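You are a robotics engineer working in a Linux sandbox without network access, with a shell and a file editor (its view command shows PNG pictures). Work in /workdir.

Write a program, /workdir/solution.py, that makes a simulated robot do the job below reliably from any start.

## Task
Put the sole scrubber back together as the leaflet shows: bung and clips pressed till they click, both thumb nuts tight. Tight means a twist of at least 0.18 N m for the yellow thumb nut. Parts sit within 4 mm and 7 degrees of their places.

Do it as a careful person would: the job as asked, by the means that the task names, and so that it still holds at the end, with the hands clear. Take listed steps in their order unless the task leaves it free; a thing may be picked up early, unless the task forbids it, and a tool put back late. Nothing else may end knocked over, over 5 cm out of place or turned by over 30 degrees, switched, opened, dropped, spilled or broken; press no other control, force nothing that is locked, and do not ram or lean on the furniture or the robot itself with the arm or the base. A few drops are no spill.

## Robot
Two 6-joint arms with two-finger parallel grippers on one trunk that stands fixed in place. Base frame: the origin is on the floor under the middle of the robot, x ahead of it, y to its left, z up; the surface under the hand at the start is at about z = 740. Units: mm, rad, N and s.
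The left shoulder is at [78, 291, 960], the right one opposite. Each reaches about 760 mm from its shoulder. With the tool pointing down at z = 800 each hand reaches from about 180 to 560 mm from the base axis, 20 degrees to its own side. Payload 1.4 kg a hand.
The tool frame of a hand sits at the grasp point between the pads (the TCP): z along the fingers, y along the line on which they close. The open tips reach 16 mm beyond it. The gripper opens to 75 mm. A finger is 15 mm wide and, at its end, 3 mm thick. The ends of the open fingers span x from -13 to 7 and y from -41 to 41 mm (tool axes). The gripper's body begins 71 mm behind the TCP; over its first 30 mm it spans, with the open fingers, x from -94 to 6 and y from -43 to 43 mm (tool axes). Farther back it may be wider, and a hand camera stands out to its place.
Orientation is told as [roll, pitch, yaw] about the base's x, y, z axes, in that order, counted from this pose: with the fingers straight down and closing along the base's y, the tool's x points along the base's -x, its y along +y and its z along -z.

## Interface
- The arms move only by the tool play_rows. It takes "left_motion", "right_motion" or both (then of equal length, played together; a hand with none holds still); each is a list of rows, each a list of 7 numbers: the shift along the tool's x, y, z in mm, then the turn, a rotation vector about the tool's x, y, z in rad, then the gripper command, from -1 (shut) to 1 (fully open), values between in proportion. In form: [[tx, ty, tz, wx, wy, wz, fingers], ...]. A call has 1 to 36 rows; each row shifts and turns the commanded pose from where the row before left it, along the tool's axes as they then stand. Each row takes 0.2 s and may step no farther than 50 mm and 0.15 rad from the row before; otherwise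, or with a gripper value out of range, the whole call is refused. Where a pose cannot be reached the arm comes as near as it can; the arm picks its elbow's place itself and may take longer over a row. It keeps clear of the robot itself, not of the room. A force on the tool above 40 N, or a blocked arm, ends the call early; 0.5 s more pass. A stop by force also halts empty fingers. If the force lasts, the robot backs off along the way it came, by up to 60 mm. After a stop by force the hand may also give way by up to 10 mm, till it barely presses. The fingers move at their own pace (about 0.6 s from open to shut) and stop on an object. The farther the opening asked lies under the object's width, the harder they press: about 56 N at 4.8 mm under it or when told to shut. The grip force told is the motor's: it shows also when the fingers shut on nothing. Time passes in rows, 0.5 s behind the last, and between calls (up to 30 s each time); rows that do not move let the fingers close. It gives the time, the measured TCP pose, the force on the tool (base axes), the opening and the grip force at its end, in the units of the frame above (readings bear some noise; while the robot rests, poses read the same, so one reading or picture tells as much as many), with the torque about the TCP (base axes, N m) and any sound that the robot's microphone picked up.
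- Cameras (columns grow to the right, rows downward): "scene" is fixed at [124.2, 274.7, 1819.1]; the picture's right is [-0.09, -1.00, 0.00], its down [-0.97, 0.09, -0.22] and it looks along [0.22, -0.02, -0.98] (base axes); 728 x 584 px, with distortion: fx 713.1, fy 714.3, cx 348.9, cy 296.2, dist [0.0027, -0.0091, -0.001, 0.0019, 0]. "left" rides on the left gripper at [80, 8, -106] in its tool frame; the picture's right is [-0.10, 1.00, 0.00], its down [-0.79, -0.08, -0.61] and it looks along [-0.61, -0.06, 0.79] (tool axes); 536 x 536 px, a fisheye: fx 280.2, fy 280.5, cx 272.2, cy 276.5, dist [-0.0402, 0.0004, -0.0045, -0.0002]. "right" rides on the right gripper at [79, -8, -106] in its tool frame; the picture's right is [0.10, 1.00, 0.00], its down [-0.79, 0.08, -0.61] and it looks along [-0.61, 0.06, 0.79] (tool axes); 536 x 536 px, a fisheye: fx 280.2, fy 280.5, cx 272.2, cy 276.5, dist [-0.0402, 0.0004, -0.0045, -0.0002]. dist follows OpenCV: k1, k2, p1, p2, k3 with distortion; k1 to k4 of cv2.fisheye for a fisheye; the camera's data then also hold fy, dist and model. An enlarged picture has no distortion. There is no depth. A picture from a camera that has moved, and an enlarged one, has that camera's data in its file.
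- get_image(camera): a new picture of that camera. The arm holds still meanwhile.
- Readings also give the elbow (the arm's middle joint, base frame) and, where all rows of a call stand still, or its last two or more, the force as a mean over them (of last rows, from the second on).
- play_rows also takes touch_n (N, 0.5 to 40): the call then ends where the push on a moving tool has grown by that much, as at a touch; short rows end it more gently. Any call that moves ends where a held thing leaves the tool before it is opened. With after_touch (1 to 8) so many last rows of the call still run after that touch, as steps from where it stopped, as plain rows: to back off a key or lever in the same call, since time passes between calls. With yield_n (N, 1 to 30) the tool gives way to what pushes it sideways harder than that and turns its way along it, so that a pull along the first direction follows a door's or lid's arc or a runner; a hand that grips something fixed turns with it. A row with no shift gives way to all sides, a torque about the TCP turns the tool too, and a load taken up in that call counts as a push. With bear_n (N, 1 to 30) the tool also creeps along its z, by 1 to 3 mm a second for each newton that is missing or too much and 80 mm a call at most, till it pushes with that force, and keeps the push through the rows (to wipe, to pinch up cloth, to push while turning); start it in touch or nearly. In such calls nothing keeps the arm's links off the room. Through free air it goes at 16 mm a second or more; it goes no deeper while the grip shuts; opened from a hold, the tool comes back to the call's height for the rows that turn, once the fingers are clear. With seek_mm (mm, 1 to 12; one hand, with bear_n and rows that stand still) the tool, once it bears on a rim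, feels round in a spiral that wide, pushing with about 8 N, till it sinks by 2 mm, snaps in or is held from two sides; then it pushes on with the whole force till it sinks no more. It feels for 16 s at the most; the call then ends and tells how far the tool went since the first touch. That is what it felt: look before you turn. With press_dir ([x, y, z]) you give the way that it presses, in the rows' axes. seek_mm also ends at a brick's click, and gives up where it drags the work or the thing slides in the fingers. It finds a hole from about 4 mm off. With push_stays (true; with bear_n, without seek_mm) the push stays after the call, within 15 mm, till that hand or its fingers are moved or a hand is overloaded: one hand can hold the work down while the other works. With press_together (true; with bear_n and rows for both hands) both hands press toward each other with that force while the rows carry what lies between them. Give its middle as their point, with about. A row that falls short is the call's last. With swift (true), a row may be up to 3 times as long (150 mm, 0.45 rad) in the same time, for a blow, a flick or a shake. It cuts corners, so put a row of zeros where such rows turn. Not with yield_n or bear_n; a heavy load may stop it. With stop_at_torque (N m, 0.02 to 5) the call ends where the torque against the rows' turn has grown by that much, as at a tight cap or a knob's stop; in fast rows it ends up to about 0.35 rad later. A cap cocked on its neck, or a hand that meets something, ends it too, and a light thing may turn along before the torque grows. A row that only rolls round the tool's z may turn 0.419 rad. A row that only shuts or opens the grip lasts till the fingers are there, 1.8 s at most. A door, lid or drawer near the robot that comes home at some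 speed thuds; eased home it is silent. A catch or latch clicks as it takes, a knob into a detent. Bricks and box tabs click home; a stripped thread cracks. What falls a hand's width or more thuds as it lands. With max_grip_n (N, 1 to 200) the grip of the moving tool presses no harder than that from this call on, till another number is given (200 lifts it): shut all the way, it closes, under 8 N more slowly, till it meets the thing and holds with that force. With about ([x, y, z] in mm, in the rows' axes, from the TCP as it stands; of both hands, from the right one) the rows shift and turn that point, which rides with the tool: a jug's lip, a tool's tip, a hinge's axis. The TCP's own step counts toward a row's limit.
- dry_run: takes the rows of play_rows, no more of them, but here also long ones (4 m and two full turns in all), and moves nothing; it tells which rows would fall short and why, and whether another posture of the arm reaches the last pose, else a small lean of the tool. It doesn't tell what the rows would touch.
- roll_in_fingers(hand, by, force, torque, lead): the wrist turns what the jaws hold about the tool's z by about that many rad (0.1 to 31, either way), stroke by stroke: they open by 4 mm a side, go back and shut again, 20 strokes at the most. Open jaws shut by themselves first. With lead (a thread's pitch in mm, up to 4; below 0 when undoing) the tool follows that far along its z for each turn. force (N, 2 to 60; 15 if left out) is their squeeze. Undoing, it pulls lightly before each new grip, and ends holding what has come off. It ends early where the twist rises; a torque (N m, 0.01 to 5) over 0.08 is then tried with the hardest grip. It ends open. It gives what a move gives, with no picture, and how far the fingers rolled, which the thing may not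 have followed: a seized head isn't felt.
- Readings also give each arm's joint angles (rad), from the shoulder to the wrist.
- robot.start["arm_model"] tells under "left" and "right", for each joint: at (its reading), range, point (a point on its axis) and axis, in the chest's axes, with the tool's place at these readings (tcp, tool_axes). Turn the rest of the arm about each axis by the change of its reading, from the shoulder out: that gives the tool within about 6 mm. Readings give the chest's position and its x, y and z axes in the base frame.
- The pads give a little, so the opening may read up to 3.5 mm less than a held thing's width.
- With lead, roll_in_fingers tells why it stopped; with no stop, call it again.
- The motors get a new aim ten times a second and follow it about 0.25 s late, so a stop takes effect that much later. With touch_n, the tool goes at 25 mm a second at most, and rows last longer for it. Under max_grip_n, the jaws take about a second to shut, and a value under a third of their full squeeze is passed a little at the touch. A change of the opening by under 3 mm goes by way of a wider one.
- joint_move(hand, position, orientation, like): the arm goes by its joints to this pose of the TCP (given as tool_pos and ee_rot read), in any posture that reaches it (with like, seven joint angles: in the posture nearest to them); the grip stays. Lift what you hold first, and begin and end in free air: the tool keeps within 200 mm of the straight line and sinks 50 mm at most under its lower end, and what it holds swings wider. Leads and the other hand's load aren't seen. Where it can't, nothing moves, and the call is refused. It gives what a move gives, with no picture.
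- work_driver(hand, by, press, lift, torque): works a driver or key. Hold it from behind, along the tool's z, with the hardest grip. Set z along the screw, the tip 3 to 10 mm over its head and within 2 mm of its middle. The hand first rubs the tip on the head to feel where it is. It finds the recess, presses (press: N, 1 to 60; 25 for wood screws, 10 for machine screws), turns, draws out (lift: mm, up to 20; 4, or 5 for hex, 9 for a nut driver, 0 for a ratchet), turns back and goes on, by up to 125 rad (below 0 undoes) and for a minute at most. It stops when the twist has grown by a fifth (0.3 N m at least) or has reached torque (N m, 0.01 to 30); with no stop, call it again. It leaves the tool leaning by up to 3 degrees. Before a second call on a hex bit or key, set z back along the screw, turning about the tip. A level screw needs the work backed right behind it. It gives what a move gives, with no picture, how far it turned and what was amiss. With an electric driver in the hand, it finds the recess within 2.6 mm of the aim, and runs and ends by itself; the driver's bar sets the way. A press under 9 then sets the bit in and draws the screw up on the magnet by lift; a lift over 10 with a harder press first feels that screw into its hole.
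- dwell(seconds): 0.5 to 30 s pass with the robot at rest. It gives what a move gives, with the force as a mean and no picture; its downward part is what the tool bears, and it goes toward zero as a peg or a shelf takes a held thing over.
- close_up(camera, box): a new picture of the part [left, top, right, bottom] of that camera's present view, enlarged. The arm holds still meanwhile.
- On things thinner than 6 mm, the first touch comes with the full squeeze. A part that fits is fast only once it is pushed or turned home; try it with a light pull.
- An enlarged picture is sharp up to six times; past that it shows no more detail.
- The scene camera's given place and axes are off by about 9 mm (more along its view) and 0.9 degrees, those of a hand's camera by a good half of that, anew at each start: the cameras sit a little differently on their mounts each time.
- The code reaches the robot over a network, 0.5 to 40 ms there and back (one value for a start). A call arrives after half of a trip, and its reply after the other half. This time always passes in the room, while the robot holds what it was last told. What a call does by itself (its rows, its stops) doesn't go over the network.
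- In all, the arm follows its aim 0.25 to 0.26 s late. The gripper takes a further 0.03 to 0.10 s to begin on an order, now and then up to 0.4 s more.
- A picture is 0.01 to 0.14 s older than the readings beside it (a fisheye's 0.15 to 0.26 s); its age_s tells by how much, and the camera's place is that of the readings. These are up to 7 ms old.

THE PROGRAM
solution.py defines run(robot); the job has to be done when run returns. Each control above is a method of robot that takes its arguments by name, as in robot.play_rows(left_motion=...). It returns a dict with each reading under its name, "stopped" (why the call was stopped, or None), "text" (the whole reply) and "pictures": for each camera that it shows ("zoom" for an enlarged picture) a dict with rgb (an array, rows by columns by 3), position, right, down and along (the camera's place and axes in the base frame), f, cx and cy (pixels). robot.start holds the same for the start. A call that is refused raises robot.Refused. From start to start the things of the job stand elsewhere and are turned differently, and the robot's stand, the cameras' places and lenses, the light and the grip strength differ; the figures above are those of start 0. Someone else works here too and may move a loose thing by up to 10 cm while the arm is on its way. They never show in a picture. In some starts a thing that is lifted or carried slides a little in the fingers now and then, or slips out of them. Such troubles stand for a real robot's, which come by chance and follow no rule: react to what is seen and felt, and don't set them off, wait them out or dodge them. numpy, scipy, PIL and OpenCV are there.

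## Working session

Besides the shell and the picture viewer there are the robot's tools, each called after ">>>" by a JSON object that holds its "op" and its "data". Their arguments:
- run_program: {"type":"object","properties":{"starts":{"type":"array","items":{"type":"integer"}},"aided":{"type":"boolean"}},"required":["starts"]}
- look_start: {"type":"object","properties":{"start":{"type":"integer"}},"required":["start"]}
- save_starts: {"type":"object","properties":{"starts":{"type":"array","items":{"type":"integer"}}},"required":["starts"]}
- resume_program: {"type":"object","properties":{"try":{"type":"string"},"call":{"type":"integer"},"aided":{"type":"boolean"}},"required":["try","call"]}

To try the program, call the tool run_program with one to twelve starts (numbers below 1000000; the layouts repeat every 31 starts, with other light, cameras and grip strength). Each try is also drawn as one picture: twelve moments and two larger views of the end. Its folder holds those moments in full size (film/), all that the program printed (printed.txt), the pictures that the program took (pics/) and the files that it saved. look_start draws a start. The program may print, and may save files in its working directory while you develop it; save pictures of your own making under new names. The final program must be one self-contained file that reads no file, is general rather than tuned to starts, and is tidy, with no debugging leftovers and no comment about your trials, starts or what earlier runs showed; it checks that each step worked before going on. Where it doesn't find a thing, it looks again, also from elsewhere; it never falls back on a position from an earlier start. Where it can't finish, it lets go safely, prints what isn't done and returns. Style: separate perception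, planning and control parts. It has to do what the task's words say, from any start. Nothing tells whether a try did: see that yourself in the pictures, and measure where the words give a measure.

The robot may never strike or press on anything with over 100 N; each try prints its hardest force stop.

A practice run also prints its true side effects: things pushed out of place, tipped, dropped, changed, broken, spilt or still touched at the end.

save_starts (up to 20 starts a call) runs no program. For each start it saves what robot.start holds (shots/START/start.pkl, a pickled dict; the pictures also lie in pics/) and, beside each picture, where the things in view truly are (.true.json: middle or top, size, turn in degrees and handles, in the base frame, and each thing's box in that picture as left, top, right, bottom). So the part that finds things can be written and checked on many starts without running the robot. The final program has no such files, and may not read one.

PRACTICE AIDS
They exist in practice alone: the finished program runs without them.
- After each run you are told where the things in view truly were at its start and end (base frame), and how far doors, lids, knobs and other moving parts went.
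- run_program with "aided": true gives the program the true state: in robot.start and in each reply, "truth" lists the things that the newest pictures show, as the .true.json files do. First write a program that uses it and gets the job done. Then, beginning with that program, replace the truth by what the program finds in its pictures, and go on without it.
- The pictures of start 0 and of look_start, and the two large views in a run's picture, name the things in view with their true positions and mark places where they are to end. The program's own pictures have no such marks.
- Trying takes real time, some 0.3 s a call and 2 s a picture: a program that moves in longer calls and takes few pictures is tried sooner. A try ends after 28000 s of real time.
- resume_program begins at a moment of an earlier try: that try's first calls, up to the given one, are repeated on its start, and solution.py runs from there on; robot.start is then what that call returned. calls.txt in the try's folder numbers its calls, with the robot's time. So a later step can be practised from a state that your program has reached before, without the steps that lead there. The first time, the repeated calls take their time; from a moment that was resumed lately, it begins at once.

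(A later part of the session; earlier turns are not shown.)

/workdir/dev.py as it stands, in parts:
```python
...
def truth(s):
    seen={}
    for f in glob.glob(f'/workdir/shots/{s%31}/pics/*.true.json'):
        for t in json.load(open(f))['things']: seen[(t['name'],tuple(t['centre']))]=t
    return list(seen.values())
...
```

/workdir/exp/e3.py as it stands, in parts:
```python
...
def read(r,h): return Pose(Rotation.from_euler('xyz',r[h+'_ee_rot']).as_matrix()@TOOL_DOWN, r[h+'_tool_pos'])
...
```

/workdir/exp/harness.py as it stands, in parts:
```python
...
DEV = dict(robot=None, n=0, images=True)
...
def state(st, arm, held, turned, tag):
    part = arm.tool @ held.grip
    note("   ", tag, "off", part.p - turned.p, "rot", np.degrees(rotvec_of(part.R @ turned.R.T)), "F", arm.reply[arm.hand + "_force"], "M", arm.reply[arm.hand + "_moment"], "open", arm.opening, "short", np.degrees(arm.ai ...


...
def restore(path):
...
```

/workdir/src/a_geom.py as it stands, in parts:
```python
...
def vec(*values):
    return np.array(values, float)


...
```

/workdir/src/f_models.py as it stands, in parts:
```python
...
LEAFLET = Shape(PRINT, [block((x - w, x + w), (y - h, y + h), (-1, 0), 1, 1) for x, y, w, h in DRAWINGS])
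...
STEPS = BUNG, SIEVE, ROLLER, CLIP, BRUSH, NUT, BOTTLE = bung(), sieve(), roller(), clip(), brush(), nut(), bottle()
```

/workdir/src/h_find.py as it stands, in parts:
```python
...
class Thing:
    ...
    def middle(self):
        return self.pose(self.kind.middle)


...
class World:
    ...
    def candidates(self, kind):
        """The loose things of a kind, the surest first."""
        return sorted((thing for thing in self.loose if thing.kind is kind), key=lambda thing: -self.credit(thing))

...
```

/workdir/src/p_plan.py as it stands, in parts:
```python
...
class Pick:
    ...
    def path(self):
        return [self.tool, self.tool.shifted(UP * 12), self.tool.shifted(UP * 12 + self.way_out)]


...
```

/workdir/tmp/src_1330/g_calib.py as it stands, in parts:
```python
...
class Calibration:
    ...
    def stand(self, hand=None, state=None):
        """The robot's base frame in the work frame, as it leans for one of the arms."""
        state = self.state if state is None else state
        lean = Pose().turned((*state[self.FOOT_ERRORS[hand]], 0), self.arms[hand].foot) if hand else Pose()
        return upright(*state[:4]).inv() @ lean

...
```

```bash
cd /workdir && cat src/e_track.py && cat solution.py | tail -12 && cat runs/014_start62/notes.txt | cut -c1-200
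```

```text
# =============================================================================
# Perception: fitting shapes to pictures
# =============================================================================


def white_of(rgb):
    """The colour that plain light grey has in a picture."""
    pixels = rgb[::4, ::4].reshape(-1, 3).astype(np.float32)
    high = pixels.max(axis=1)
    grey = (high - pixels.min(axis=1) < 0.22 * high) & (high > np.percentile(high, 55)) & (high < 250)
    return np.median(pixels[grey], axis=0) if grey.sum() > 50 else np.full(3, 150, np.float32)


def sample(image, pixels):
    flat = np.asarray(pixels, np.float32).reshape(-1, 2)
    values = ndimage.map_coordinates(image, flat[:, ::-1].T, order=1, mode="nearest")
    return values.reshape(np.shape(pixels)[:-1])


class Shot:
    """A placed view with the screens, as (solids, pose) pairs, that may hide things in it."""

    CELL = 4

    def __init__(self, view, white, screens=()):
        self.view, self.white, self.screens = view, white, list(screens)
        self.images, self.depth = {}, None

    @property
    def eye(self):
        return self.view.pose.p

    def behind(self, screens):
        """The same picture with further screens."""
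        other = Shot(self.view, self.white, self.screens + list(screens))
        other.images = self.images
        return other

    def image(self, colour, blur=0.0, evened=False):
        """How strongly each pixel shows a colour, 1 being its usual strength; `evened` makes shadows count less."""
        if "tones" not in self.images:
            hue, saturation, value = cv2.split(cv2.cvtColor(self.view.rgb / self.white, cv2.COLOR_RGB2HSV))
            self.images["tones"] = hue, saturation * value, (self.view.rgb / self.white).mean(axis=2)
        if (colour, blur, evened) not in self.images:
            hue, chroma, brightness = self.images["tones"]
            if blur:
                image = cv2.GaussianBlur(np.clip(self.image(colour), 0, 1), (0, 0), blur)
            elif evened:
                image = 1.7 * self.image(colour) / (self.image(colour) + 0.7)
            elif colour.hue is None:
                image = np.clip(1 - (brightness + colour.width * chroma) / colour.strength, 0, 1)
            else:
                apart = np.abs(hue - colour.hue)
                image = np.clip(3 - 2 * np.minimum(apart, 360 - apart) / colour.width, 0, 1) * chroma / colour.strength
            self.images[colour, blur, evened] = image.astype(np.float32)
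        return self.images[colour, blur, evened]

    def channels(self):
        """Red, green and blue, evened so that steps in the shadow count as well."""
        if "channels" not in self.images:
            self.images["channels"] = cv2.split(np.log(self.view.rgb / self.white + np.float32(0.35)))
        return self.images["channels"]

    def headings(self, colour):
        """At each pixel, the squared normal of the edge there as a complex number; small away from a colour's edges."""
        if ("headings", colour) not in self.images:
            slopes = np.array([[ndimage.gaussian_filter(channel, 1.2, order) for order in ((0, 1), (1, 0))]
                               for channel in self.channels()])
            slopes = slopes[:, 0] + 1j * slopes[:, 1]
            heading, energy = (ndimage.gaussian_filter(image.sum(axis=0), 1.2) for image in (slopes ** 2, np.abs(slopes) ** 2))
            beside = np.clip(ndimage.maximum_filter(self.image(colour, 1), 9) / 0.25, 0.2, 1)
            self.images["headings", colour] = beside * heading / (energy + 0.015 ** 2)
        return self.images["headings", colour]

    def scale(self, point):
        """Pixels per millimetre at a point."""
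        pixels = self.view.project(point + np.vstack([np.zeros(3), self.view.pose.R.T[:2]]))
        return np.linalg.norm(pixels[1:] - pixels[0], axis=1).mean()

    def reach(self, rays, swell):
        reach = np.full(len(rays), np.inf)
        for solids, pose in self.screens:
            reach = np.minimum(reach, cast(solids, pose.inv()(self.eye), rays @ pose.R, swell)[0])
        return reach

    def hides(self, points, swell=1.5):
        return self.reach(unit(points - self.eye), swell) < np.linalg.norm(points - self.eye, axis=1) - swell

    def look_up(self, image, points):
        """An image's values at many points, and which of them are in sight."""
        if self.depth is None:
            columns, rows = (np.arange(0, size, self.CELL) + self.CELL / 2 for size in self.view.size)
            rays = self.view.rays_of(grid(columns, rows)) @ self.view.pose.R.T
            self.depth = self.reach(rays, 1.0).reshape(len(columns), len(rows))
        local = self.view.pose.inv()(points)
        pixels = self.view.pixels_of(local)
        seen = self.view.inside(pixels) & (local[..., 2] > 0)
        column, row = np.moveaxis(np.round(pixels * seen[..., None]).astype(int), -1, 0)
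        seen &= np.linalg.norm(local, axis=-1) < self.depth[column // self.CELL, row // self.CELL] + 8
        return image[row, column], seen

    def flattened(self, image, plane, half, step):
        """An image laid onto the x-y plane of a pose, with where it is in sight and the points that it stands for."""
        ticks = both_ways(half, step)
        points = plane(grid(ticks, ticks, [0])).reshape(len(ticks), len(ticks), 3)
        values, seen = self.look_up(image, points)
        return values * seen, seen, points


class Matches:
    """Points of a shape, each tied along a direction in the picture to the pixel where it was found."""

    def __init__(self, view, points, found, normals, weights, expected, ragged=False):
        self.view, self.points, self.found, self.normals = view, points, found, normals
        self.weights, self.expected, self.ragged = weights, expected, ragged

    def misfit(self, pose, swell=0.0):
        """How far each point is off, if ragged outlines seem wider than the shape's by `swell`."""
        return np.sum((self.view.project(pose(self.points)) - self.found) * self.normals, axis=1) - swell * self.ragged


class Shape:
    """Solids that show one colour, whose edges may be clearer in another.

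    If they are `glossy`, either of two faces can be the brighter one, and a face may mirror another colour.
    """

    def __init__(self, colour, solids, glossy=False, edge_colour=None):
        self.colour, self.solids, self.glossy, self.edge_colour = colour, solids, glossy, edge_colour or colour
        corners = np.vstack([solid.corners for solid in solids])
        self.low, self.high = corners.min(axis=0), corners.max(axis=0)
        self.middle, self.size = (self.low + self.high) / 2, (self.high - self.low).max()
        self.ragged = any(solid.fuzz for solid in solids)

    def stain(self, shot):
        """An image in which the shape makes a bright patch."""
        return shot.image(self.colour, 1)

    def probes(self, eye, count):
        """Points on and round the shape, as seen from an eye, with the shade expected at each."""
        rim = 0.2 * np.median(self.high - self.low)
        aims = np.random.default_rng(0).uniform(self.low - rim, self.high + rim, (count, 3))
        rays = unit(aims - eye)
        reach, shade = cast(self.solids, eye, rays)
        nearest = min(np.linalg.norm(self.middle - eye) - 0.3 * self.size, reach.min())
        points = eye + rays * np.where(np.isfinite(reach), reach, nearest)[:, None]
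        return points[np.isfinite(shade)], shade[np.isfinite(shade)]

    def nearby(self, shot, poses, reach):
        """The likeliest of some poses, when each may shift by up to `reach` mm along the camera's three axes."""
        pace = self.size / 40 if self.ragged else 2.5 / shot.scale(poses[0].p)
        axes = np.vstack([shot.view.pose.R.T[:2], unit(poses[0](self.middle) - shot.eye)])
        shifts = grid(*map(both_ways, reach, (pace, pace, 3.5))) @ axes
        if self.ragged:
            return search([shot], self, poses, shifts, 800)[0]
        best = poses[0], -1.0
        for pose in poses:
            points, _, _, normals, _, length, *_ = (values[::2] for values in self.edges(shot, pose))
            pixels = shot.view.project(pose(points) + shifts[:, None]).round().astype(int)
            column, row = np.moveaxis(np.clip(pixels, 0, np.subtract(shot.view.size, 1)), -1, 0)
            scores = (shot.headings(self.colour)[row, column] @ (length * (normals @ (1, -1j)) ** 2)).real / (length.sum() + 20)
            if scores.max() > best[1]:
                best = pose.shifted(shifts[scores.argmax()]), scores.max()
        return best[0]

    def edges(self, shot, pose):
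        """The pieces of edge in sight.

        Gives their points, pixels, tangents, normals toward the stronger shade, steps in shade, lengths and
        raggedness in pixels, and whether the step may also go the other way.
        """
        view = shot.view
        eye, scale = pose.inv()(shot.eye), shot.scale(pose(self.middle))
        outlines = [solid.outline(eye, np.clip(5 / scale, 0.8, 5)) for solid in self.solids]
        points, along, length = (np.concatenate(column) for column in zip(*outlines))
        grain = np.repeat([max(solid.fuzz * scale, 1) for solid in self.solids], [len(piece[0]) for piece in outlines])
        across = unit(np.cross(unit(points - eye), along) + 1e-9)
        reach, shade = cast(self.solids, eye, unit(np.vstack([points + 0.25 * across, points - 0.25 * across]) - eye))
        step = np.nan_to_num(np.subtract(*shade.reshape(2, -1)))
        either_way = self.glossy & (shade.reshape(2, -1).min(axis=0) > 0.5)
        pixels = view.project(pose(points))
        keep = reach.reshape(2, -1).max(axis=0) > np.linalg.norm(points - eye, axis=1) - 1.5
        keep &= (np.abs(step) > 0.25) & view.inside(pixels, 3)
        keep[keep] = ~shot.hides(pose(points[keep]))
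        tangents = view.project(pose(points + along)) - pixels
        stretch = np.linalg.norm(tangents, axis=1) + 1e-9
        tangents /= stretch[:, None]
        normals = tangents[:, ::-1] * (1, -1)
        normals *= np.sign(np.sum((view.project(pose(points + across)) - pixels) * normals, axis=1) * step)[:, None]
        return [values[keep] for values in (points, pixels, tangents, normals, np.abs(step), length * stretch, grain, either_way)]

    def match(self, shot, pose, radius):
        """Ties each piece of visible edge to the nearest fitting step in the picture."""
        points, pixels, tangents, normals, step, length, grain, either_way = self.edges(shot, pose)
        by_any_colour = self.glossy and radius < 5 and not self.ragged
        images = shot.channels() if by_any_colour else [shot.image(self.edge_colour, evened=self.glossy)]
        along, across = tangents * grain[:, None], normals * grain[:, None]
        offsets, slopes = nearest_steps(images, pixels, along, across, radius, either_way | by_any_colour)
        expected = step * np.minimum(length / 4, 1.0) / np.sqrt(grain)
        weights = expected * np.clip(slopes / (0.12 * step) - 0.25, 0, 1)
        found = pixels + offsets[:, None] * across
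        return Matches(shot.view, points, found, normals / grain[:, None], weights, expected, grain > 1)


class Dots(Shape):
    """A plate with dark dots on its top face."""

    def __init__(self, colour, solids, dots, radius):
        super().__init__(colour, solids)
        self.dots, self.radius = dots, radius
        self.window = grid(both_ways(2 * radius, 0.5), both_ways(2 * radius, 0.5), [0])
        self.window = self.window[np.linalg.norm(self.window, axis=1) < 1.8 * radius]

    def stain(self, shot):
        specks = cv2.morphologyEx(shot.image(self.colour), cv2.MORPH_TOPHAT, np.ones((6, 6), np.uint8))
        return np.clip(specks / 0.04 - 1, 0, 2) * (shot.image(self.colour, 3) < 0.6)

    def nearby(self, shot, poses, reach):
        found = [self.search(shot, pose, 0.6 * self.size + max(reach), both_ways(0.04, 0.04), 1.0) for pose in poses]
        return max(found, key=lambda pair: pair[1])[0]

    def match(self, shot, pose, radius):
        """Ties each visible dot to the middle of the dark spot beside it."""
        view, image = shot.view, shot.image(self.colour)
        dots = self.dots[view.inside(view.project(pose(self.dots)), 8)]
        dots = dots[~shot.hides(pose(dots), self.radius + 1)]
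        spots, off_middle = dots.copy(), np.linalg.norm(self.window, axis=1) / self.radius
        for _ in range(3):
            dark = sample(image, view.project(pose(spots[:, None] + self.window)))
            plate = np.median(dark[:, off_middle > 1.3], axis=1)
            contrast = np.percentile(dark, 88, axis=1) - plate
            mass = np.clip((dark - plate[:, None]) / (contrast[:, None] + 1e-3) - 0.3, 0, 0.4) + 1e-6
            spots += mass @ self.window / mass.sum(axis=1, keepdims=True)
        roundness = mass[:, off_middle < 0.8].mean(axis=1) - mass[:, off_middle > 1.3].mean(axis=1)
        weights = np.clip(contrast / 0.06 - 0.5, 0, 1) * np.clip(roundness / 0.1 - 2, 0, 1)
        return Matches(view, np.repeat(dots, 2, axis=0), np.repeat(view.project(pose(spots)), 2, axis=0),
                       np.tile(np.eye(2), (len(dots), 1)), np.repeat(2 * weights, 2), np.full(2 * len(dots), 2.0))

    def search(self, shot, plane, half, yaws, step):
        """The best match of the dots on the plane of a pose, among turns about its z, and its likeness."""
        level = self.dots[0, 2]
        dark, seen, points = shot.flattened(shot.image(self.colour), plane @ upright(0, 0, level), half, step)
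        dark = cv2.GaussianBlur(dark.astype(np.float32), (0, 0), 1.0 / step)
        disc = cv2.getStructuringElement(cv2.MORPH_ELLIPSE, (2 * round(1.7 * self.radius / step) + 1,) * 2)
        spots = np.minimum(cv2.morphologyEx(dark, cv2.MORPH_TOPHAT, disc), 0.2) * cv2.erode(seen.astype(np.uint8), disc)
        reach = round(0.55 * self.size / step)
        rough = np.random.default_rng(0).normal(0, 0.02, spots.shape).astype(np.float32)
        best = plane, -1.0
        for yaw in yaws:
            stamp = np.zeros((2 * reach + 1,) * 2, np.float32)
            for x, y, _ in self.dots @ turn_z(yaw).T / step + reach:
                cv2.circle(stamp, (round(16 * y), round(16 * x)), round(16 * self.radius / step), 1.0, -1, shift=4)
            _, score, _, (column, row) = cv2.minMaxLoc(cv2.matchTemplate(spots + rough, stamp, cv2.TM_CCOEFF_NORMED))
            if score > best[1]:
                best = Pose(plane.R @ turn_z(yaw), points[row + reach, column + reach]) @ upright(0, 0, -level), score
        return best


def nearest_steps(images, pixels, tangents, normals, radius, either_way):
    """How far along each normal some images rise (or, `either_way`, change) most steeply nearby, and how steeply."""
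    offsets = both_ways(radius + 2, 0.5)
    lines = pixels[:, None] + offsets[:, None] * normals[:, None]
    profiles = [sum(sample(image, lines + k * tangents[:, None]) for k in both_ways(1.4, 0.7)) / 5 for image in images]
    slopes = ndimage.gaussian_filter1d(profiles, 1.6, axis=2, order=1, mode="nearest") * 2
    slope = np.where(either_way[:, None], np.linalg.norm(slopes, axis=0), slopes[0])
    peaks = np.zeros_like(slope)
    peaks[:, 1:-1] = slope[:, 1:-1] * ((slope[:, 1:-1] >= slope[:, :-2]) & (slope[:, 1:-1] > slope[:, 2:]))
    best = np.clip(np.argmax(peaks * np.exp(-0.5 * (offsets / (0.8 * radius)) ** 2), axis=1), 1, len(offsets) - 2)
    rows = np.arange(len(best))
    before, peak, after = (slope[rows, best + k] for k in (-1, 0, 1))
    shift = np.clip(0.5 * (before - after) / np.minimum(before - 2 * peak + after, -1e-9), -1, 1)
    return offsets[best] + 0.5 * shift, peaks[rows, best]


@dataclass
class Fit:
    """A pose, the share of the shape's edges that were found there, their amount, and the pose's covariance."""
    pose: Pose
    share: float
    amount: float
    covariance: np.ndarray


def spread_of(angles, lengths, axes=np.eye(3)):
    """The covariance of a pose that may be off by so much about and along some axes."""
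    both = np.kron(np.eye(2), axes)
    return both @ np.diag(np.square([*np.broadcast_to(angles, 3), *np.broadcast_to(lengths, 3)])) @ both.T


def fit_shape(shot, shape, guess, spread, radii, start=None):
    """Refines a shape's pose; `spread` is the guess's covariance in the shape's axes, `radii` are in pixels."""
    trust = block_diag(np.linalg.inv(spread), 2.0)
    change = np.append((guess.inv() @ (start or guess)).twist, 0.0)
    steps = np.diag([1e-4] * 3 + [1e-2] * 4)

    def misfit(change):
        return matches.misfit(guess.nudged(change[:6]), change[6])

    for radius in radii:
        matches = shape.match(shot, guess.nudged(change[:6]), radius)
        if matches.weights.sum() < 3:
            return Fit(guess.nudged(change[:6]), 0.0, 0.0, spread)
        error = misfit(change)
        slopes = np.stack([(misfit(change + step) - error) / step.max() for step in steps], 1)
        move = np.zeros(7)
        for scale in np.geomspace(radius / 2, max(radius / 8, 0.45), 5):
            firm = matches.weights / (1 + ((error + slopes @ move) / scale) ** 2) ** 2 / (3 * scale) ** 2
            sure = (slopes.T * firm) @ slopes + trust
            move = -np.linalg.solve(sure, (slopes.T * firm) @ error + trust @ change)
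        change = change + move
    amount = matches.weights[np.abs(misfit(change)) < max(1.2, radii[-1] / 2.5)].sum()
    DEV["swell"] = change[6]  #DEV
    return Fit(guess.nudged(change[:6]), amount / matches.expected.sum(), amount, np.linalg.inv(sure)[:6, :6])


def likeness(shot, shape, points, shade):
    """Correlation of the picture with the expected shades for stacks of probes, less where they are hidden."""
    blur = np.clip(round(0.02 * shape.size * shot.scale(points.reshape(-1, 3).mean(axis=0))), 1, 3)
    values, seen = shot.look_up(shot.image(shape.colour, blur), points)
    share = seen / (seen.sum(axis=-1, keepdims=True) + 1e-6)
    values = values - np.sum(share * values, axis=-1, keepdims=True)
    shade = shade - np.sum(share * shade, axis=-1, keepdims=True)
    scatter = (np.sum(share * values ** 2, axis=-1) + 0.006) * (np.sum(share * shade ** 2, axis=-1) + 0.003)
    return np.sum(share * values * shade, axis=-1) / np.sqrt(scatter) * np.minimum(seen.mean(axis=-1) / 0.6, 1) ** 0.5


def search(shots, shape, poses, shifts, count=300):
    """The most likely among some poses, each moved by some shifts, and its likeness."""
    best = poses[0], -1.0
    for pose in poses:
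        scores = np.zeros(len(shifts))
        for shot in shots:
            points, shade = shape.probes(pose.inv()(shot.eye), count)
            scores += likeness(shot, shape, pose(points) + shifts[:, None], shade) / len(shots)
        if scores.max() > best[1]:
            best = pose.shifted(shifts[scores.argmax()]), scores.max()
    return best


def level_shifts(reach, step):
    return grid(both_ways(reach, step), both_ways(reach, step), [0])


def search_round_eye(shot, shape, guess, reach):
    """The most likely among turns of a guess round the camera, by up to `reach` rad, and its likeness."""
    points, shade = shape.probes(guess.inv()(shot.eye), 900)
    spokes, best = guess(points) - shot.eye, np.zeros(3)
    for ticks in (both_ways(reach, reach / 4), both_ways(reach / 6, reach / 12)):
        turns = best + grid(ticks, ticks, ticks)
        turned = spokes @ np.swapaxes(Rotation.from_rotvec(turns).as_matrix(), 1, 2)
        scores = likeness(shot, shape, shot.eye + turned, shade)
        best = turns[scores.argmax()]
    return guess.turned(best, shot.eye), scores.max()
        if t["name"].split()[-2:] == kind.name.split()[-2:] or kind is SIEVE and "sieve" in t["name"]:
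            note("    TRUE", S(vec(*t["centre"])), "yaw %.0f" % (t["yaw"] + math.degrees(S.yaw)), "tilt", t["tilt"], t["foot_top_z"], {k: v for k, v in t.items() if k not in ("name", "centre", "yaw", "tilt", "foot_top_z", "size", "box", "boxes")})


def body(robot):
    st = Job(robot)
    st.survey()
    checkpoint("survey", st)
    checkpoint("truth", DEV.get("truth"))


run = harnessed(body)
[  0    3s] scrubber [440. 196.   0.] -92 0.88
[  0    3s] route right 2 1.0
[  1   10s] route left 2 1.0
[  3   16s] route left 2 1.0
[  5   24s] route left 2 1.0
[  7   31s] route left 2 1.0
[  9   37s] route left 2 1.0
[ 11   43s] route left 2 1.0
[ 13   56s] fingers left 1.0 [-0.   -0.    0.   -1.27 -4.85  7.53]
[ 13   56s] route right 2 1.0
[ 15   68s] route right 2 1.0
[ 17   73s] route right 2 1.0
[ 19   79s] route right 2 1.0
[ 21   83s] route right 2 1.0
[ 23   95s] fingers right 1.0 [-0.   -0.   -0.    7.04 -0.07 -6.07]
[ 23   96s]   base left share 0.97 amount 347 True [ 0.73 -0.48  0.62] [ 9.12 31.91 -1.61] chi 0.6
[ 23   97s]   base right share 0.98 amount 330 True [-0.27  2.14 -2.78] [-9.76 -0.82  7.67] chi 2.3
[ 23   98s]   base left share 0.97 amount 265 True [-0.4  -0.35 -0.09] [ 6.7  -1.09 -2.36] chi 6.4
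[ 23   98s]   base left share 0.98 amount 317 True [0.54 0.02 0.44] [0.06 1.61 1.95] chi 6.8
[ 23   98s]   base left share 0.98 amount 113 True [-0.52  0.04 -0.14] [ 1.35 -0.53  0.31] chi 4.6
[ 23   99s]   base right share 0.94 amount 266 True [0.07 0.28 0.14] [-1.26 -1.01  0.54] chi 1.3
[ 23   99s]   base right share 0.96 amount 264 True [-0.26 -0.03  0.01] [-1.07  0.92 -0.33] chi 3.0
[ 23   99s]   base right share 0.98 amount 88 True [-0.42 -0.02  0.02] [ 0.01 -1.23 -1.11] chi 1.1
[ 23  100s]   base right share 0.96 amount 89 True [-0.33 -0.13 -0.06] [ 3.09  0.98 -1.86] chi 23.8
[ 23  100s]   base left share 0.99 amount 214 True [-0.52 -0.46 -0.1 ] [-0.89 -0.9  -2.59] chi 5.7
[ 23  100s]   base left share 0.97 amount 168 True [ 0.1  -0.01  0.01] [-0.1   0.29  1.96] chi 7.6
[ 23  101s]   base left share 0.99 amount 55 True [-0.62  0.38 -0.15] [-0.75 -0.93  0.05] chi 1.5
[ 23  101s]   base right share 0.00 amount 0 False [0. 0. 0.] [0. 0. 0.] 
[ 24  106s] overview 0.87 189 [ -0.02   0.     0.01  -1.3  -18.52  -8.7 ]
[ 24  117s] leaflet [-275.76  126.99  -72.  ] -1 0.65
[ 24  128s] drain bung [-290.  -17.] yaw 0 lean 0 s 0.92;
[ 24  128s] sieve [-130. -153.] yaw 163 lean 0 s 0.86;
[ 24  128s] roller brush [-293.   51.] yaw 0 lean 0 s 0.91;
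[ 24  128s] axle clip [ 189. -109.] yaw -5 lean 0 s 0.89; [216. 131.] yaw 35 lean 0 s 0.86;
[ 24  128s] side brush [251. -23.] yaw 0 lean 0 s 0.86; [100. 141.] yaw 0 lean 0 s 0.83;
[ 24  128s] thumb nut [  35. -167.] yaw 0 lean 0 s 0.92; [ 270. -119.] yaw 0 lean 0 s 0.92;
[ 24  128s] soap bottle [254.  49.] yaw 0 lean 0 s 0.83;
[ 24  128s] CHECKPOINT survey
[ 24  128s] CHECKPOINT truth
[ 24  128s] end
```

View /workdir/start0/pics/000_scene.png

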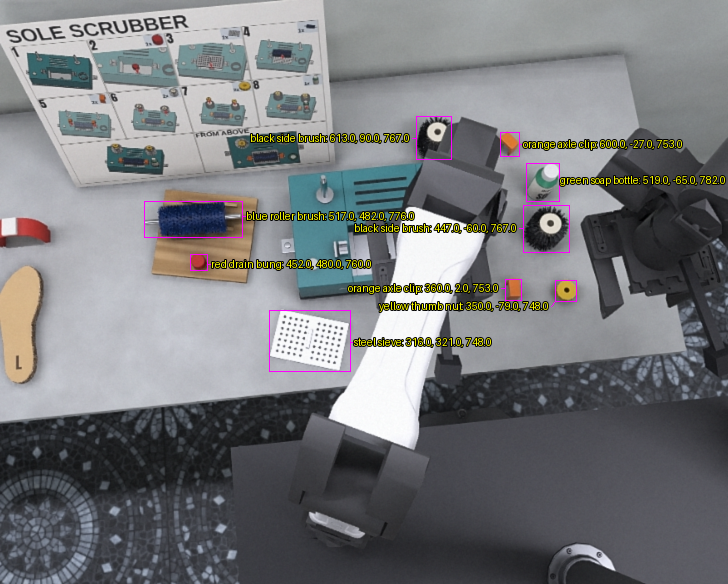

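```bash
cd /workdir && cat viz.py | head -20 && cat > t45.py <<'EOF'
# survey detections vs truth
from dev import *
exec(compile(open('/workdir/src/z_main.py').read(),'/workdir/src/z_main.py','exec'))
NAMES={'red drain bung':BUNG,'steel sieve':SIEVE,'blue roller brush':ROLLER,'orange axle clip':CLIP,'black side brush':BRUSH,'yellow thumb nut':NUT,'green soap bottle':BOTTLE}
def job_of(run,name='survey'):
    DEV['robot']=None
    return restore(sorted(glob.glob(f'/workdir/runs/{run}/ck/*_{name}.pkl'))[0])[0]
def survey_runs():
    return {int(r.split('start')[1])%31:os.path.basename(r) for r in sorted(glob.glob('/workdir/runs/01[456]_start*')) if glob.glob(r+'/ck/*_survey.pkl')}
if __name__=='__main__':
  for s,run in sorted(survey_runs().items()):
    if len(sys.argv)>1 and str(s) not in sys.argv[1:]: continue
    st=job_of(run); S=st.calibration.stand(); line=f'{s:2d} base {st.calibration.state[:2].round()} {math.degrees(st.calibration.state[3]):.0f} '
    for k in STEPS:
        T=[S(vec(*t['centre'])) for t in truth(s) if NAMES.get(t['name']) is k]
        for i,c in enumerate(st.world.candidates(k)):
            d=min([np.linalg.norm((c.middle-p)[:2]) for p in T],default=999)
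            if d>9 or i>=len(k.seats) or c.score<0.72 or c.pose.lean>0.1: line+=f'| {k.name} #{i} {c.middle.round()} d{d:.0f} s{c.score:.2f} lean{math.degrees(c.pose.lean):.0f} (nT {len(T)})'
        if len(st.world.candidates(k))<len(k.seats): line+=f'| LACKS {k.name}'
    print(line, '' if st.world.board else 'NO BOARD', 'NO LEAFLET' if len(st.world.backdrop[0][0])>1 else '')
EOF
python3 t45.py
```

```text
from dev import *
def dot(im,p,scale,col,r=14):
    if np.abs(p).max()<5000:
        q=np.round(((p+.5)*scale-.5)*16).astype(int); cv2.circle(im,tuple(map(int,q)),r,col,-1,cv2.LINE_AA,4)
def canvas(view,scale,im): return cv2.resize(view.rgb,None,fx=scale,fy=scale,interpolation=cv2.INTER_CUBIC) if im is None else im
def draw_edges(shot,shape,pose,radius=3,scale=1,im=None):
    im=canvas(shot.view,scale,im); e=shape.match(shot,pose,radius)
    for p,w,x,rr in zip(shot.view.project(pose(e.points)),e.weights,e.expected,e.misfit(pose)):
        dot(im,p,scale,(0,255,0) if w>.3*x and abs(rr)<max(1.2,radius/2.5) else (255,0,0))
    return im
def draw_wire(view,solids,pose,scale=1,im=None,col=(255,0,255),spacing=1.0):
    im=canvas(view,scale,im); eye=pose.inv()(view.pose.p)
    P=np.vstack([s.outline(eye,spacing)[0] for s in solids])
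    ok=cast(solids,eye,unit(P-eye))[0]>np.linalg.norm(P-eye,axis=1)-1.0
    for p in view.project(pose(P[ok])): dot(im,p,scale,col,8)
    return im
def label(im,t): 
    im=np.ascontiguousarray(im).copy(); cv2.putText(im,str(t),(4,16),0,.55,(0,0,0),3); cv2.putText(im,str(t),(4,16),0,.55,(255,255,0),1); return im
def load_shot(f):
    sh,more=restore(f); sh.view.rgb=cv2.imdecode(sh.view.rgb,1); return sh,moreTraceback (most recent call last):
  File "/workdir/t45.py", line 13, in <module>
    st=job_of(run); S=st.calibration.stand(); line=f'{s:2d} base {st.calibration.state[:2].round()} {math.degrees(st.calibration.state[3]):.0f} '
  File "/workdir/t45.py", line 7, in job_of
    return restore(sorted(glob.glob(f'/workdir/runs/{run}/ck/*_{name}.pkl'))[0])[0]
           ~~~~~~~^^^^^^^^^^^^^^^^^^^^^^^^^^^^^^^^^^^^^^^^^^^^^^^^^^^^^^^^^^^^^^
  File "/workdir/exp/harness.py", line 134, in restore
    return U(open(path, "rb")).load()
           ~~~~~~~~~~~~~~~~~~~~~~~~^^
  File "/workdir/exp/harness.py", line 133, in persistent_load
    return names[n]
           ~~~~~^^^
KeyError: 'Job'
```

>>> {"op": "run_program", "data": {"starts": [74,75,76,77,78,79,80,81,82,83], "aided": true}}

```text
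start 74: the program ran to its end; ended at 54 s after 24 calls; force stops 0; side effects: none; picture: runs/015_start74/film.png
truly, at the start (base frame, mm): steel sieve middle [263.0, 436.0, 748.0], turned -105.0 degrees; blue roller brush middle [440.0, 513.0, 772.0], turned 104.0 degrees; green soap bottle middle [370.0, -207.0, 782.0], turned -64.0 degrees; black side brush middle [326.0, -121.0, 767.0], turned -174.0 degrees; black side brush middle [473.0, -149.0, 767.0], turned -133.0 degrees; red drain bung middle [369.0, 474.0, 760.0], turned -76.0 degrees; orange axle clip middle [254.0, 60.0, 753.0], turned 95.0 degrees; yellow thumb nut middle [319.0, -37.0, 748.0], turned 70.0 degrees; orange axle clip middle [649.0, 101.0, 753.0], turned 106.0 degrees; yellow thumb nut middle [481.0, -23.0, 748.0], turned 154.0 degrees; wooden draining board middle [416.0, 486.0, 748.0], turned -76.0 degrees
truly, at the end (base frame, mm): steel sieve middle [263.0, 436.0, 748.0], turned -105.0 degrees; blue roller brush middle [440.0, 513.0, 772.0], turned 104.0 degrees; green soap bottle middle [370.0, -207.0, 782.0], turned -64.0 degrees; black side brush middle [326.0, -121.0, 767.0], turned -174.0 degrees; black side brush middle [473.0, -149.0, 767.0], turned -133.0 degrees; red drain bung middle [369.0, 474.0, 760.0], turned -76.0 degrees; orange axle clip middle [254.0, 60.0, 753.0], turned 95.0 degrees; yellow thumb nut middle [319.0, -37.0, 748.0], turned 70.0 degrees; orange axle clip middle [649.0, 101.0, 753.0], turned 106.0 degrees; yellow thumb nut middle [481.0, -23.0, 748.0], turned 154.0 degrees; wooden draining board middle [416.0, 486.0, 748.0], turned -76.0 degrees; left cork footbed middle [335.0, 762.0, 747.0], turned 0.0 degrees

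start 75: the program ran to its end; ended at 52 s after 24 calls; force stops 0; side effects: none; picture: runs/015_start75/film.png
truly, at the start (base frame, mm): steel sieve middle [271.0, 287.0, 748.0], turned 99.0 degrees; blue roller brush middle [375.0, 630.0, 771.0], turned -83.0 degrees; green soap bottle middle [491.0, 21.0, 782.0], turned -115.0 degrees; black side brush middle [355.0, -17.0, 767.0], turned -175.0 degrees; black side brush middle [317.0, 175.0, 767.0], turned -103.0 degrees; red drain bung middle [294.0, 620.0, 760.0], turned -83.0 degrees; orange axle clip middle [261.0, 483.0, 753.0], turned -168.0 degrees; yellow thumb nut middle [493.0, 101.0, 748.0], turned -18.0 degrees; orange axle clip middle [546.0, 262.0, 748.0], turned -17.0 degrees; yellow thumb nut middle [271.0, 71.0, 748.0], turned 134.0 degrees; wooden draining board middle [342.0, 626.0, 748.0], turned -83.0 degrees
truly, at the end (base frame, mm): steel sieve middle [271.0, 287.0, 748.0], turned 99.0 degrees; blue roller brush middle [375.0, 630.0, 771.0], turned -83.0 degrees; green soap bottle middle [491.0, 21.0, 782.0], turned -115.0 degrees; black side brush middle [355.0, -17.0, 767.0], turned -175.0 degrees; black side brush middle [317.0, 175.0, 767.0], turned -103.0 degrees; red drain bung middle [294.0, 620.0, 760.0], turned -83.0 degrees; orange axle clip middle [261.0, 483.0, 753.0], turned -168.0 degrees; yellow thumb nut middle [493.0, 101.0, 748.0], turned -18.0 degrees; orange axle clip middle [546.0, 262.0, 748.0], turned -17.0 degrees; yellow thumb nut middle [271.0, 71.0, 748.0], turned 134.0 degrees; wooden draining board middle [342.0, 626.0, 748.0], turned -83.0 degrees

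start 76: the program ran to its end; ended at 53 s after 26 calls; force stops 0; side effects: none; picture: runs/015_start76/film.png
truly, at the start (base frame, mm): steel sieve middle [350.0, 227.0, 748.0], turned -94.0 degrees; blue roller brush middle [546.0, 328.0, 771.0], turned -103.0 degrees; green soap bottle middle [506.0, -251.0, 782.0], turned 167.0 degrees; black side brush middle [374.0, -97.0, 767.0], turned 66.0 degrees; black side brush middle [699.0, -311.0, 767.0], turned 117.0 degrees; red drain bung middle [467.0, 347.0, 760.0], turned -103.0 degrees; orange axle clip middle [347.0, -212.0, 753.0], turned 92.0 degrees; yellow thumb nut middle [548.0, -320.0, 748.0], turned 161.0 degrees; orange axle clip middle [355.0, 42.0, 753.0], turned -126.0 degrees; yellow thumb nut middle [539.0, -187.0, 748.0], turned -57.0 degrees
truly, at the end (base frame, mm): steel sieve middle [350.0, 227.0, 748.0], turned -94.0 degrees; blue roller brush middle [546.0, 328.0, 771.0], turned -103.0 degrees; green soap bottle middle [506.0, -251.0, 782.0], turned 167.0 degrees; black side brush middle [374.0, -97.0, 767.0], turned 66.0 degrees; black side brush middle [699.0, -311.0, 767.0], turned 117.0 degrees; red drain bung middle [467.0, 347.0, 760.0], turned -103.0 degrees; orange axle clip middle [347.0, -212.0, 753.0], turned 92.0 degrees; yellow thumb nut middle [548.0, -320.0, 748.0], turned 161.0 degrees; orange axle clip middle [355.0, 42.0, 753.0], turned -126.0 degrees; yellow thumb nut middle [539.0, -187.0, 748.0], turned -57.0 degrees; left cork footbed middle [435.0, 612.0, 747.0], turned 0.0 degrees

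start 77: the program ran to its end; ended at 50 s after 22 calls; force stops 0; side effects: none; picture: runs/015_start77/film.png
truly, at the start (base frame, mm): steel sieve middle [439.0, -88.0, 748.0], turned -141.0 degrees; blue roller brush middle [569.0, -184.0, 764.0], turned 133.0 degrees; green soap bottle middle [259.0, -392.0, 782.0], turned 9.0 degrees; black side brush middle [230.0, -565.0, 767.0], turned -111.0 degrees; black side brush middle [495.0, -439.0, 767.0], turned 30.0 degrees; red drain bung middle [625.0, -80.0, 760.0], turned -135.0 degrees; orange axle clip middle [293.0, -201.0, 753.0], turned 29.0 degrees; yellow thumb nut middle [364.0, -545.0, 748.0], turned -38.0 degrees; orange axle clip middle [173.0, -483.0, 753.0], turned -9.0 degrees; yellow thumb nut middle [191.0, -342.0, 748.0], turned -104.0 degrees
truly, at the end (base frame, mm): steel sieve middle [439.0, -88.0, 748.0], turned -141.0 degrees; blue roller brush middle [569.0, -184.0, 764.0], turned 133.0 degrees; green soap bottle middle [259.0, -392.0, 782.0], turned 9.0 degrees; black side brush middle [230.0, -565.0, 767.0], turned -111.0 degrees; black side brush middle [495.0, -439.0, 767.0], turned 30.0 degrees; red drain bung middle [625.0, -80.0, 760.0], turned -135.0 degrees; orange axle clip middle [293.0, -201.0, 753.0], turned 29.0 degrees; yellow thumb nut middle [364.0, -545.0, 748.0], turned -38.0 degrees; orange axle clip middle [173.0, -483.0, 753.0], turned -9.0 degrees; yellow thumb nut middle [191.0, -342.0, 748.0], turned -104.0 degrees

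start 78: the program ran to its end; ended at 53 s after 24 calls; force stops 0; side effects: none; picture: runs/015_start78/film.png
truly, at the start (base frame, mm): steel sieve middle [288.0, 533.0, 748.0], turned -179.0 degrees; blue roller brush middle [473.0, 645.0, 771.0], turned -84.0 degrees; green soap bottle middle [502.0, 175.0, 782.0], turned 114.0 degrees; black side brush middle [267.0, 229.0, 767.0], turned 89.0 degrees; black side brush middle [525.0, 79.0, 767.0], turned 104.0 degrees; red drain bung middle [393.0, 637.0, 760.0], turned -84.0 degrees; orange axle clip middle [416.0, 511.0, 756.0], turned 154.0 degrees; yellow thumb nut middle [265.0, 320.0, 748.0], turned -2.0 degrees; orange axle clip middle [430.0, 136.0, 753.0], turned 69.0 degrees; yellow thumb nut middle [369.0, 152.0, 748.0], turned 160.0 degrees; wooden draining board middle [440.0, 641.0, 748.0], turned -84.0 degrees
truly, at the end (base frame, mm): steel sieve middle [288.0, 533.0, 748.0], turned -179.0 degrees; blue roller brush middle [473.0, 645.0, 771.0], turned -84.0 degrees; green soap bottle middle [502.0, 175.0, 782.0], turned 114.0 degrees; black side brush middle [267.0, 229.0, 767.0], turned 89.0 degrees; black side brush middle [525.0, 79.0, 767.0], turned 104.0 degrees; red drain bung middle [393.0, 637.0, 760.0], turned -84.0 degrees; orange axle clip middle [416.0, 511.0, 756.0], turned 154.0 degrees; yellow thumb nut middle [265.0, 320.0, 748.0], turned -2.0 degrees; orange axle clip middle [430.0, 136.0, 753.0], turned 69.0 degrees; yellow thumb nut middle [369.0, 152.0, 748.0], turned 160.0 degrees; wooden draining board middle [440.0, 641.0, 748.0], turned -84.0 degrees

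start 79: the program ran to its end; ended at 54 s after 24 calls; force stops 1, the hardest at 47 N; side effects: none; picture: runs/015_start79/film.png
truly, at the start (base frame, mm): steel sieve middle [558.0, 156.0, 748.0], turned 45.0 degrees; blue roller brush middle [740.0, 85.0, 771.0], turned -130.0 degrees; green soap bottle middle [357.0, -149.0, 782.0], turned -94.0 degrees; black side brush middle [442.0, -417.0, 767.0], turned 110.0 degrees; black side brush middle [383.0, -285.0, 767.0], turned -131.0 degrees; red drain bung middle [678.0, 138.0, 760.0], turned -130.0 degrees; orange axle clip middle [704.0, 249.0, 753.0], turned 27.0 degrees; yellow thumb nut middle [256.0, -214.0, 748.0], turned 57.0 degrees; orange axle clip middle [470.0, -210.0, 753.0], turned 72.0 degrees; yellow thumb nut middle [510.0, 72.0, 748.0], turned 142.0 degrees
truly, at the end (base frame, mm): steel sieve middle [558.0, 156.0, 748.0], turned 45.0 degrees; blue roller brush middle [740.0, 85.0, 771.0], turned -130.0 degrees; green soap bottle middle [357.0, -149.0, 782.0], turned -94.0 degrees; black side brush middle [442.0, -417.0, 767.0], turned 110.0 degrees; black side brush middle [383.0, -285.0, 767.0], turned -131.0 degrees; red drain bung middle [678.0, 138.0, 760.0], turned -130.0 degrees; orange axle clip middle [704.0, 249.0, 753.0], turned 27.0 degrees; yellow thumb nut middle [256.0, -214.0, 748.0], turned 57.0 degrees; orange axle clip middle [470.0, -210.0, 753.0], turned 72.0 degrees; yellow thumb nut middle [510.0, 72.0, 748.0], turned 142.0 degrees
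in swing
    self.go_freely(np.stack([np.interp(along, marks, column) for column in way.T], 1))
    ~~~~~~~~~~~~~~^^^^^^^^^^^^^^^^^^^^^^^^^^^^^^^^^^^^^^^^^^^^^^^^^^^^^^^^^^^^^^^^^^^^
  File "solution.py", line 1776, in go_freely
    self.play(self.rows_along(path) + self.still(1))
    ~~~~~~~~~^^^^^^^^^^^^^^^^^^^^^^^^^^^^^^^^^^^^^^^
  File "solution.py", line 1735, in play
    raise Stopped(self, reply["stopped"])
<run_path>.Stopped: stopped in row 25 (right hand): the force on the tool passed its limit at 47 N (the readings are from after the stop); the commanded pose is now the measured one

start 80: the program ran to its end; ended at 52 s after 26 calls; force stops 0; side effects: none; picture: runs/015_start80/film.png
truly, at the start (base frame, mm): steel sieve middle [394.0, 432.0, 748.0], turned -73.0 degrees; blue roller brush middle [573.0, 315.0, 771.0], turned -90.0 degrees; green soap bottle middle [533.0, -261.0, 782.0], turned -50.0 degrees; black side brush middle [608.0, -177.0, 767.0], turned -118.0 degrees; black side brush middle [421.0, -385.0, 767.0], turned 88.0 degrees; red drain bung middle [492.0, 315.0, 760.0], turned -90.0 degrees; orange axle clip middle [402.0, 43.0, 753.0], turned -20.0 degrees; yellow thumb nut middle [393.0, -103.0, 748.0], turned -125.0 degrees; orange axle clip middle [320.0, 138.0, 753.0], turned -130.0 degrees; yellow thumb nut middle [665.0, -266.0, 748.0], turned 113.0 degrees; wooden draining board middle [540.0, 315.0, 748.0], turned -90.0 degrees
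truly, at the end (base frame, mm): steel sieve middle [394.0, 432.0, 748.0], turned -73.0 degrees; blue roller brush middle [573.0, 315.0, 771.0], turned -90.0 degrees; green soap bottle middle [533.0, -261.0, 782.0], turned -50.0 degrees; black side brush middle [608.0, -177.0, 767.0], turned -118.0 degrees; black side brush middle [421.0, -385.0, 767.0], turned 88.0 degrees; red drain bung middle [492.0, 315.0, 760.0], turned -90.0 degrees; orange axle clip middle [402.0, 43.0, 753.0], turned -20.0 degrees; yellow thumb nut middle [393.0, -103.0, 748.0], turned -125.0 degrees; orange axle clip middle [320.0, 138.0, 753.0], turned -130.0 degrees; yellow thumb nut middle [665.0, -266.0, 748.0], turned 113.0 degrees; left cork footbed middle [435.0, 612.0, 747.0], turned 0.0 degrees

start 81: the program ran to its end; ended at 55 s after 26 calls; force stops 0; side effects: none; picture: runs/015_start81/film.png
truly, at the start (base frame, mm): steel sieve middle [324.0, 164.0, 748.0], turned 133.0 degrees; blue roller brush middle [515.0, 203.0, 771.0], turned -93.0 degrees; green soap bottle middle [614.0, -331.0, 782.0], turned -74.0 degrees; black side brush middle [333.0, -259.0, 767.0], turned -105.0 degrees; black side brush middle [516.0, -382.0, 767.0], turned -121.0 degrees; red drain bung middle [434.0, 207.0, 760.0], turned -93.0 degrees; orange axle clip middle [590.0, -160.0, 753.0], turned 98.0 degrees; yellow thumb nut middle [296.0, -161.0, 748.0], turned 54.0 degrees; orange axle clip middle [322.0, -48.0, 753.0], turned 170.0 degrees; yellow thumb nut middle [427.0, -460.0, 748.0], turned -67.0 degrees; left cork footbed middle [385.0, 462.0, 747.0], turned 0.0 degrees; wooden draining board middle [482.0, 205.0, 748.0], turned -93.0 degrees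; red instep strap middle [525.0, 455.0, 772.0], turned 0.0 degrees; right sandal sole middle [430.0, 575.0, 748.0], turned 0.0 degrees; leaflet middle [660.0, 158.0, 883.0], turned -88.0 degrees
truly, at the end (base frame, mm): steel sieve middle [324.0, 164.0, 748.0], turned 133.0 degrees; blue roller brush middle [515.0, 203.0, 771.0], turned -93.0 degrees; green soap bottle middle [614.0, -331.0, 782.0], turned -74.0 degrees; black side brush middle [333.0, -259.0, 767.0], turned -105.0 degrees; black side brush middle [516.0, -382.0, 767.0], turned -121.0 degrees; red drain bung middle [434.0, 207.0, 760.0], turned -93.0 degrees; orange axle clip middle [590.0, -160.0, 753.0], turned 98.0 degrees; yellow thumb nut middle [296.0, -161.0, 748.0], turned 54.0 degrees; yellow thumb nut middle [427.0, -460.0, 748.0], turned -67.0 degrees; left cork footbed middle [385.0, 462.0, 747.0], turned 0.0 degrees; yellow toe strap middle [296.0, 730.0, 764.0], turned 0.0 degrees; right sandal sole middle [430.0, 575.0, 748.0], turned 0.0 degrees; red instep strap middle [525.0, 455.0, 772.0], turned 0.0 degrees

start 82: the program ran to its end; ended at 60 s after 26 calls; force stops 0; side effects: none; picture: runs/015_start82/film.png
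truly, at the start (base frame, mm): steel sieve middle [212.0, 436.0, 748.0], turned 132.0 degrees; blue roller brush middle [403.0, 446.0, 771.0], turned -83.0 degrees; green soap bottle middle [386.0, -203.0, 782.0], turned -17.0 degrees; black side brush middle [543.0, 69.0, 767.0], turned 165.0 degrees; black side brush middle [429.0, -80.0, 767.0], turned 49.0 degrees; red drain bung middle [323.0, 437.0, 760.0], turned -83.0 degrees; orange axle clip middle [182.0, 7.0, 753.0], turned -158.0 degrees; yellow thumb nut middle [553.0, -65.0, 748.0], turned -79.0 degrees; orange axle clip middle [185.0, 226.0, 753.0], turned 177.0 degrees; yellow thumb nut middle [275.0, -52.0, 748.0], turned -143.0 degrees; leaflet middle [557.0, 409.0, 883.0], turned -91.0 degrees; wooden draining board middle [371.0, 442.0, 748.0], turned -83.0 degrees
truly, at the end (base frame, mm): steel sieve middle [212.0, 436.0, 748.0], turned 132.0 degrees; blue roller brush middle [403.0, 446.0, 771.0], turned -83.0 degrees; green soap bottle middle [386.0, -203.0, 782.0], turned -17.0 degrees; black side brush middle [543.0, 69.0, 767.0], turned 165.0 degrees; black side brush middle [429.0, -80.0, 767.0], turned 49.0 degrees; red drain bung middle [323.0, 437.0, 760.0], turned -83.0 degrees; orange axle clip middle [182.0, 7.0, 753.0], turned -158.0 degrees; yellow thumb nut middle [553.0, -65.0, 748.0], turned -79.0 degrees; orange axle clip middle [185.0, 226.0, 753.0], turned 177.0 degrees; yellow thumb nut middle [275.0, -52.0, 748.0], turned -143.0 degrees; wooden draining board middle [371.0, 442.0, 748.0], turned -83.0 degrees; left cork footbed middle [285.0, 712.0, 747.0], turned 0.0 degrees; red instep strap middle [425.0, 705.0, 772.0], turned 0.0 degrees; leaflet middle [557.0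, 409.0, 883.0], turned -91.0 degrees; right sandal sole middle [330.0, 825.0, 748.0], turned 0.0 degrees

start 83: the program ran to its end; ended at 57 s after 26 calls; force stops 0; side effects: none; picture: runs/015_start83/film.png
truly, at the start (base frame, mm): steel sieve middle [252.0, 345.0, 748.0], turned 170.0 degrees; blue roller brush middle [466.0, 418.0, 771.0], turned -99.0 degrees; green soap bottle middle [294.0, -105.0, 782.0], turned 62.0 degrees; black side brush middle [577.0, -28.0, 767.0], turned 35.0 degrees; black side brush middle [422.0, -216.0, 767.0], turned 46.0 degrees; red drain bung middle [386.0, 431.0, 760.0], turned -99.0 degrees; orange axle clip middle [288.0, 132.0, 753.0], turned -11.0 degrees; yellow thumb nut middle [276.0, 28.0, 748.0], turned -115.0 degrees; orange axle clip middle [245.0, 114.0, 753.0], turned 119.0 degrees; yellow thumb nut middle [228.0, -46.0, 748.0], turned -72.0 degrees; leaflet middle [612.0, 307.0, 883.0], turned -92.0 degrees; wooden draining board middle [433.0, 423.0, 748.0], turned -99.0 degrees
truly, at the end (base frame, mm): steel sieve middle [252.0, 345.0, 748.0], turned 170.0 degrees; blue roller brush middle [466.0, 418.0, 771.0], turned -99.0 degrees; green soap bottle middle [294.0, -105.0, 782.0], turned 62.0 degrees; black side brush middle [577.0, -28.0, 767.0], turned 35.0 degrees; black side brush middle [422.0, -216.0, 767.0], turned 46.0 degrees; red drain bung middle [386.0, 431.0, 760.0], turned -99.0 degrees; orange axle clip middle [288.0, 132.0, 753.0], turned -11.0 degrees; yellow thumb nut middle [276.0, 28.0, 748.0], turned -115.0 degrees; orange axle clip middle [245.0, 114.0, 753.0], turned 119.0 degrees; yellow thumb nut middle [228.0, -46.0, 748.0], turned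 -72.0 degrees; left cork footbed middle [335.0, 712.0, 747.0], turned 0.0 degrees; wooden draining board middle [433.0, 423.0, 748.0], turned -99.0 degrees; red instep strap middle [475.0, 705.0, 772.0], turned 0.0 degrees
```

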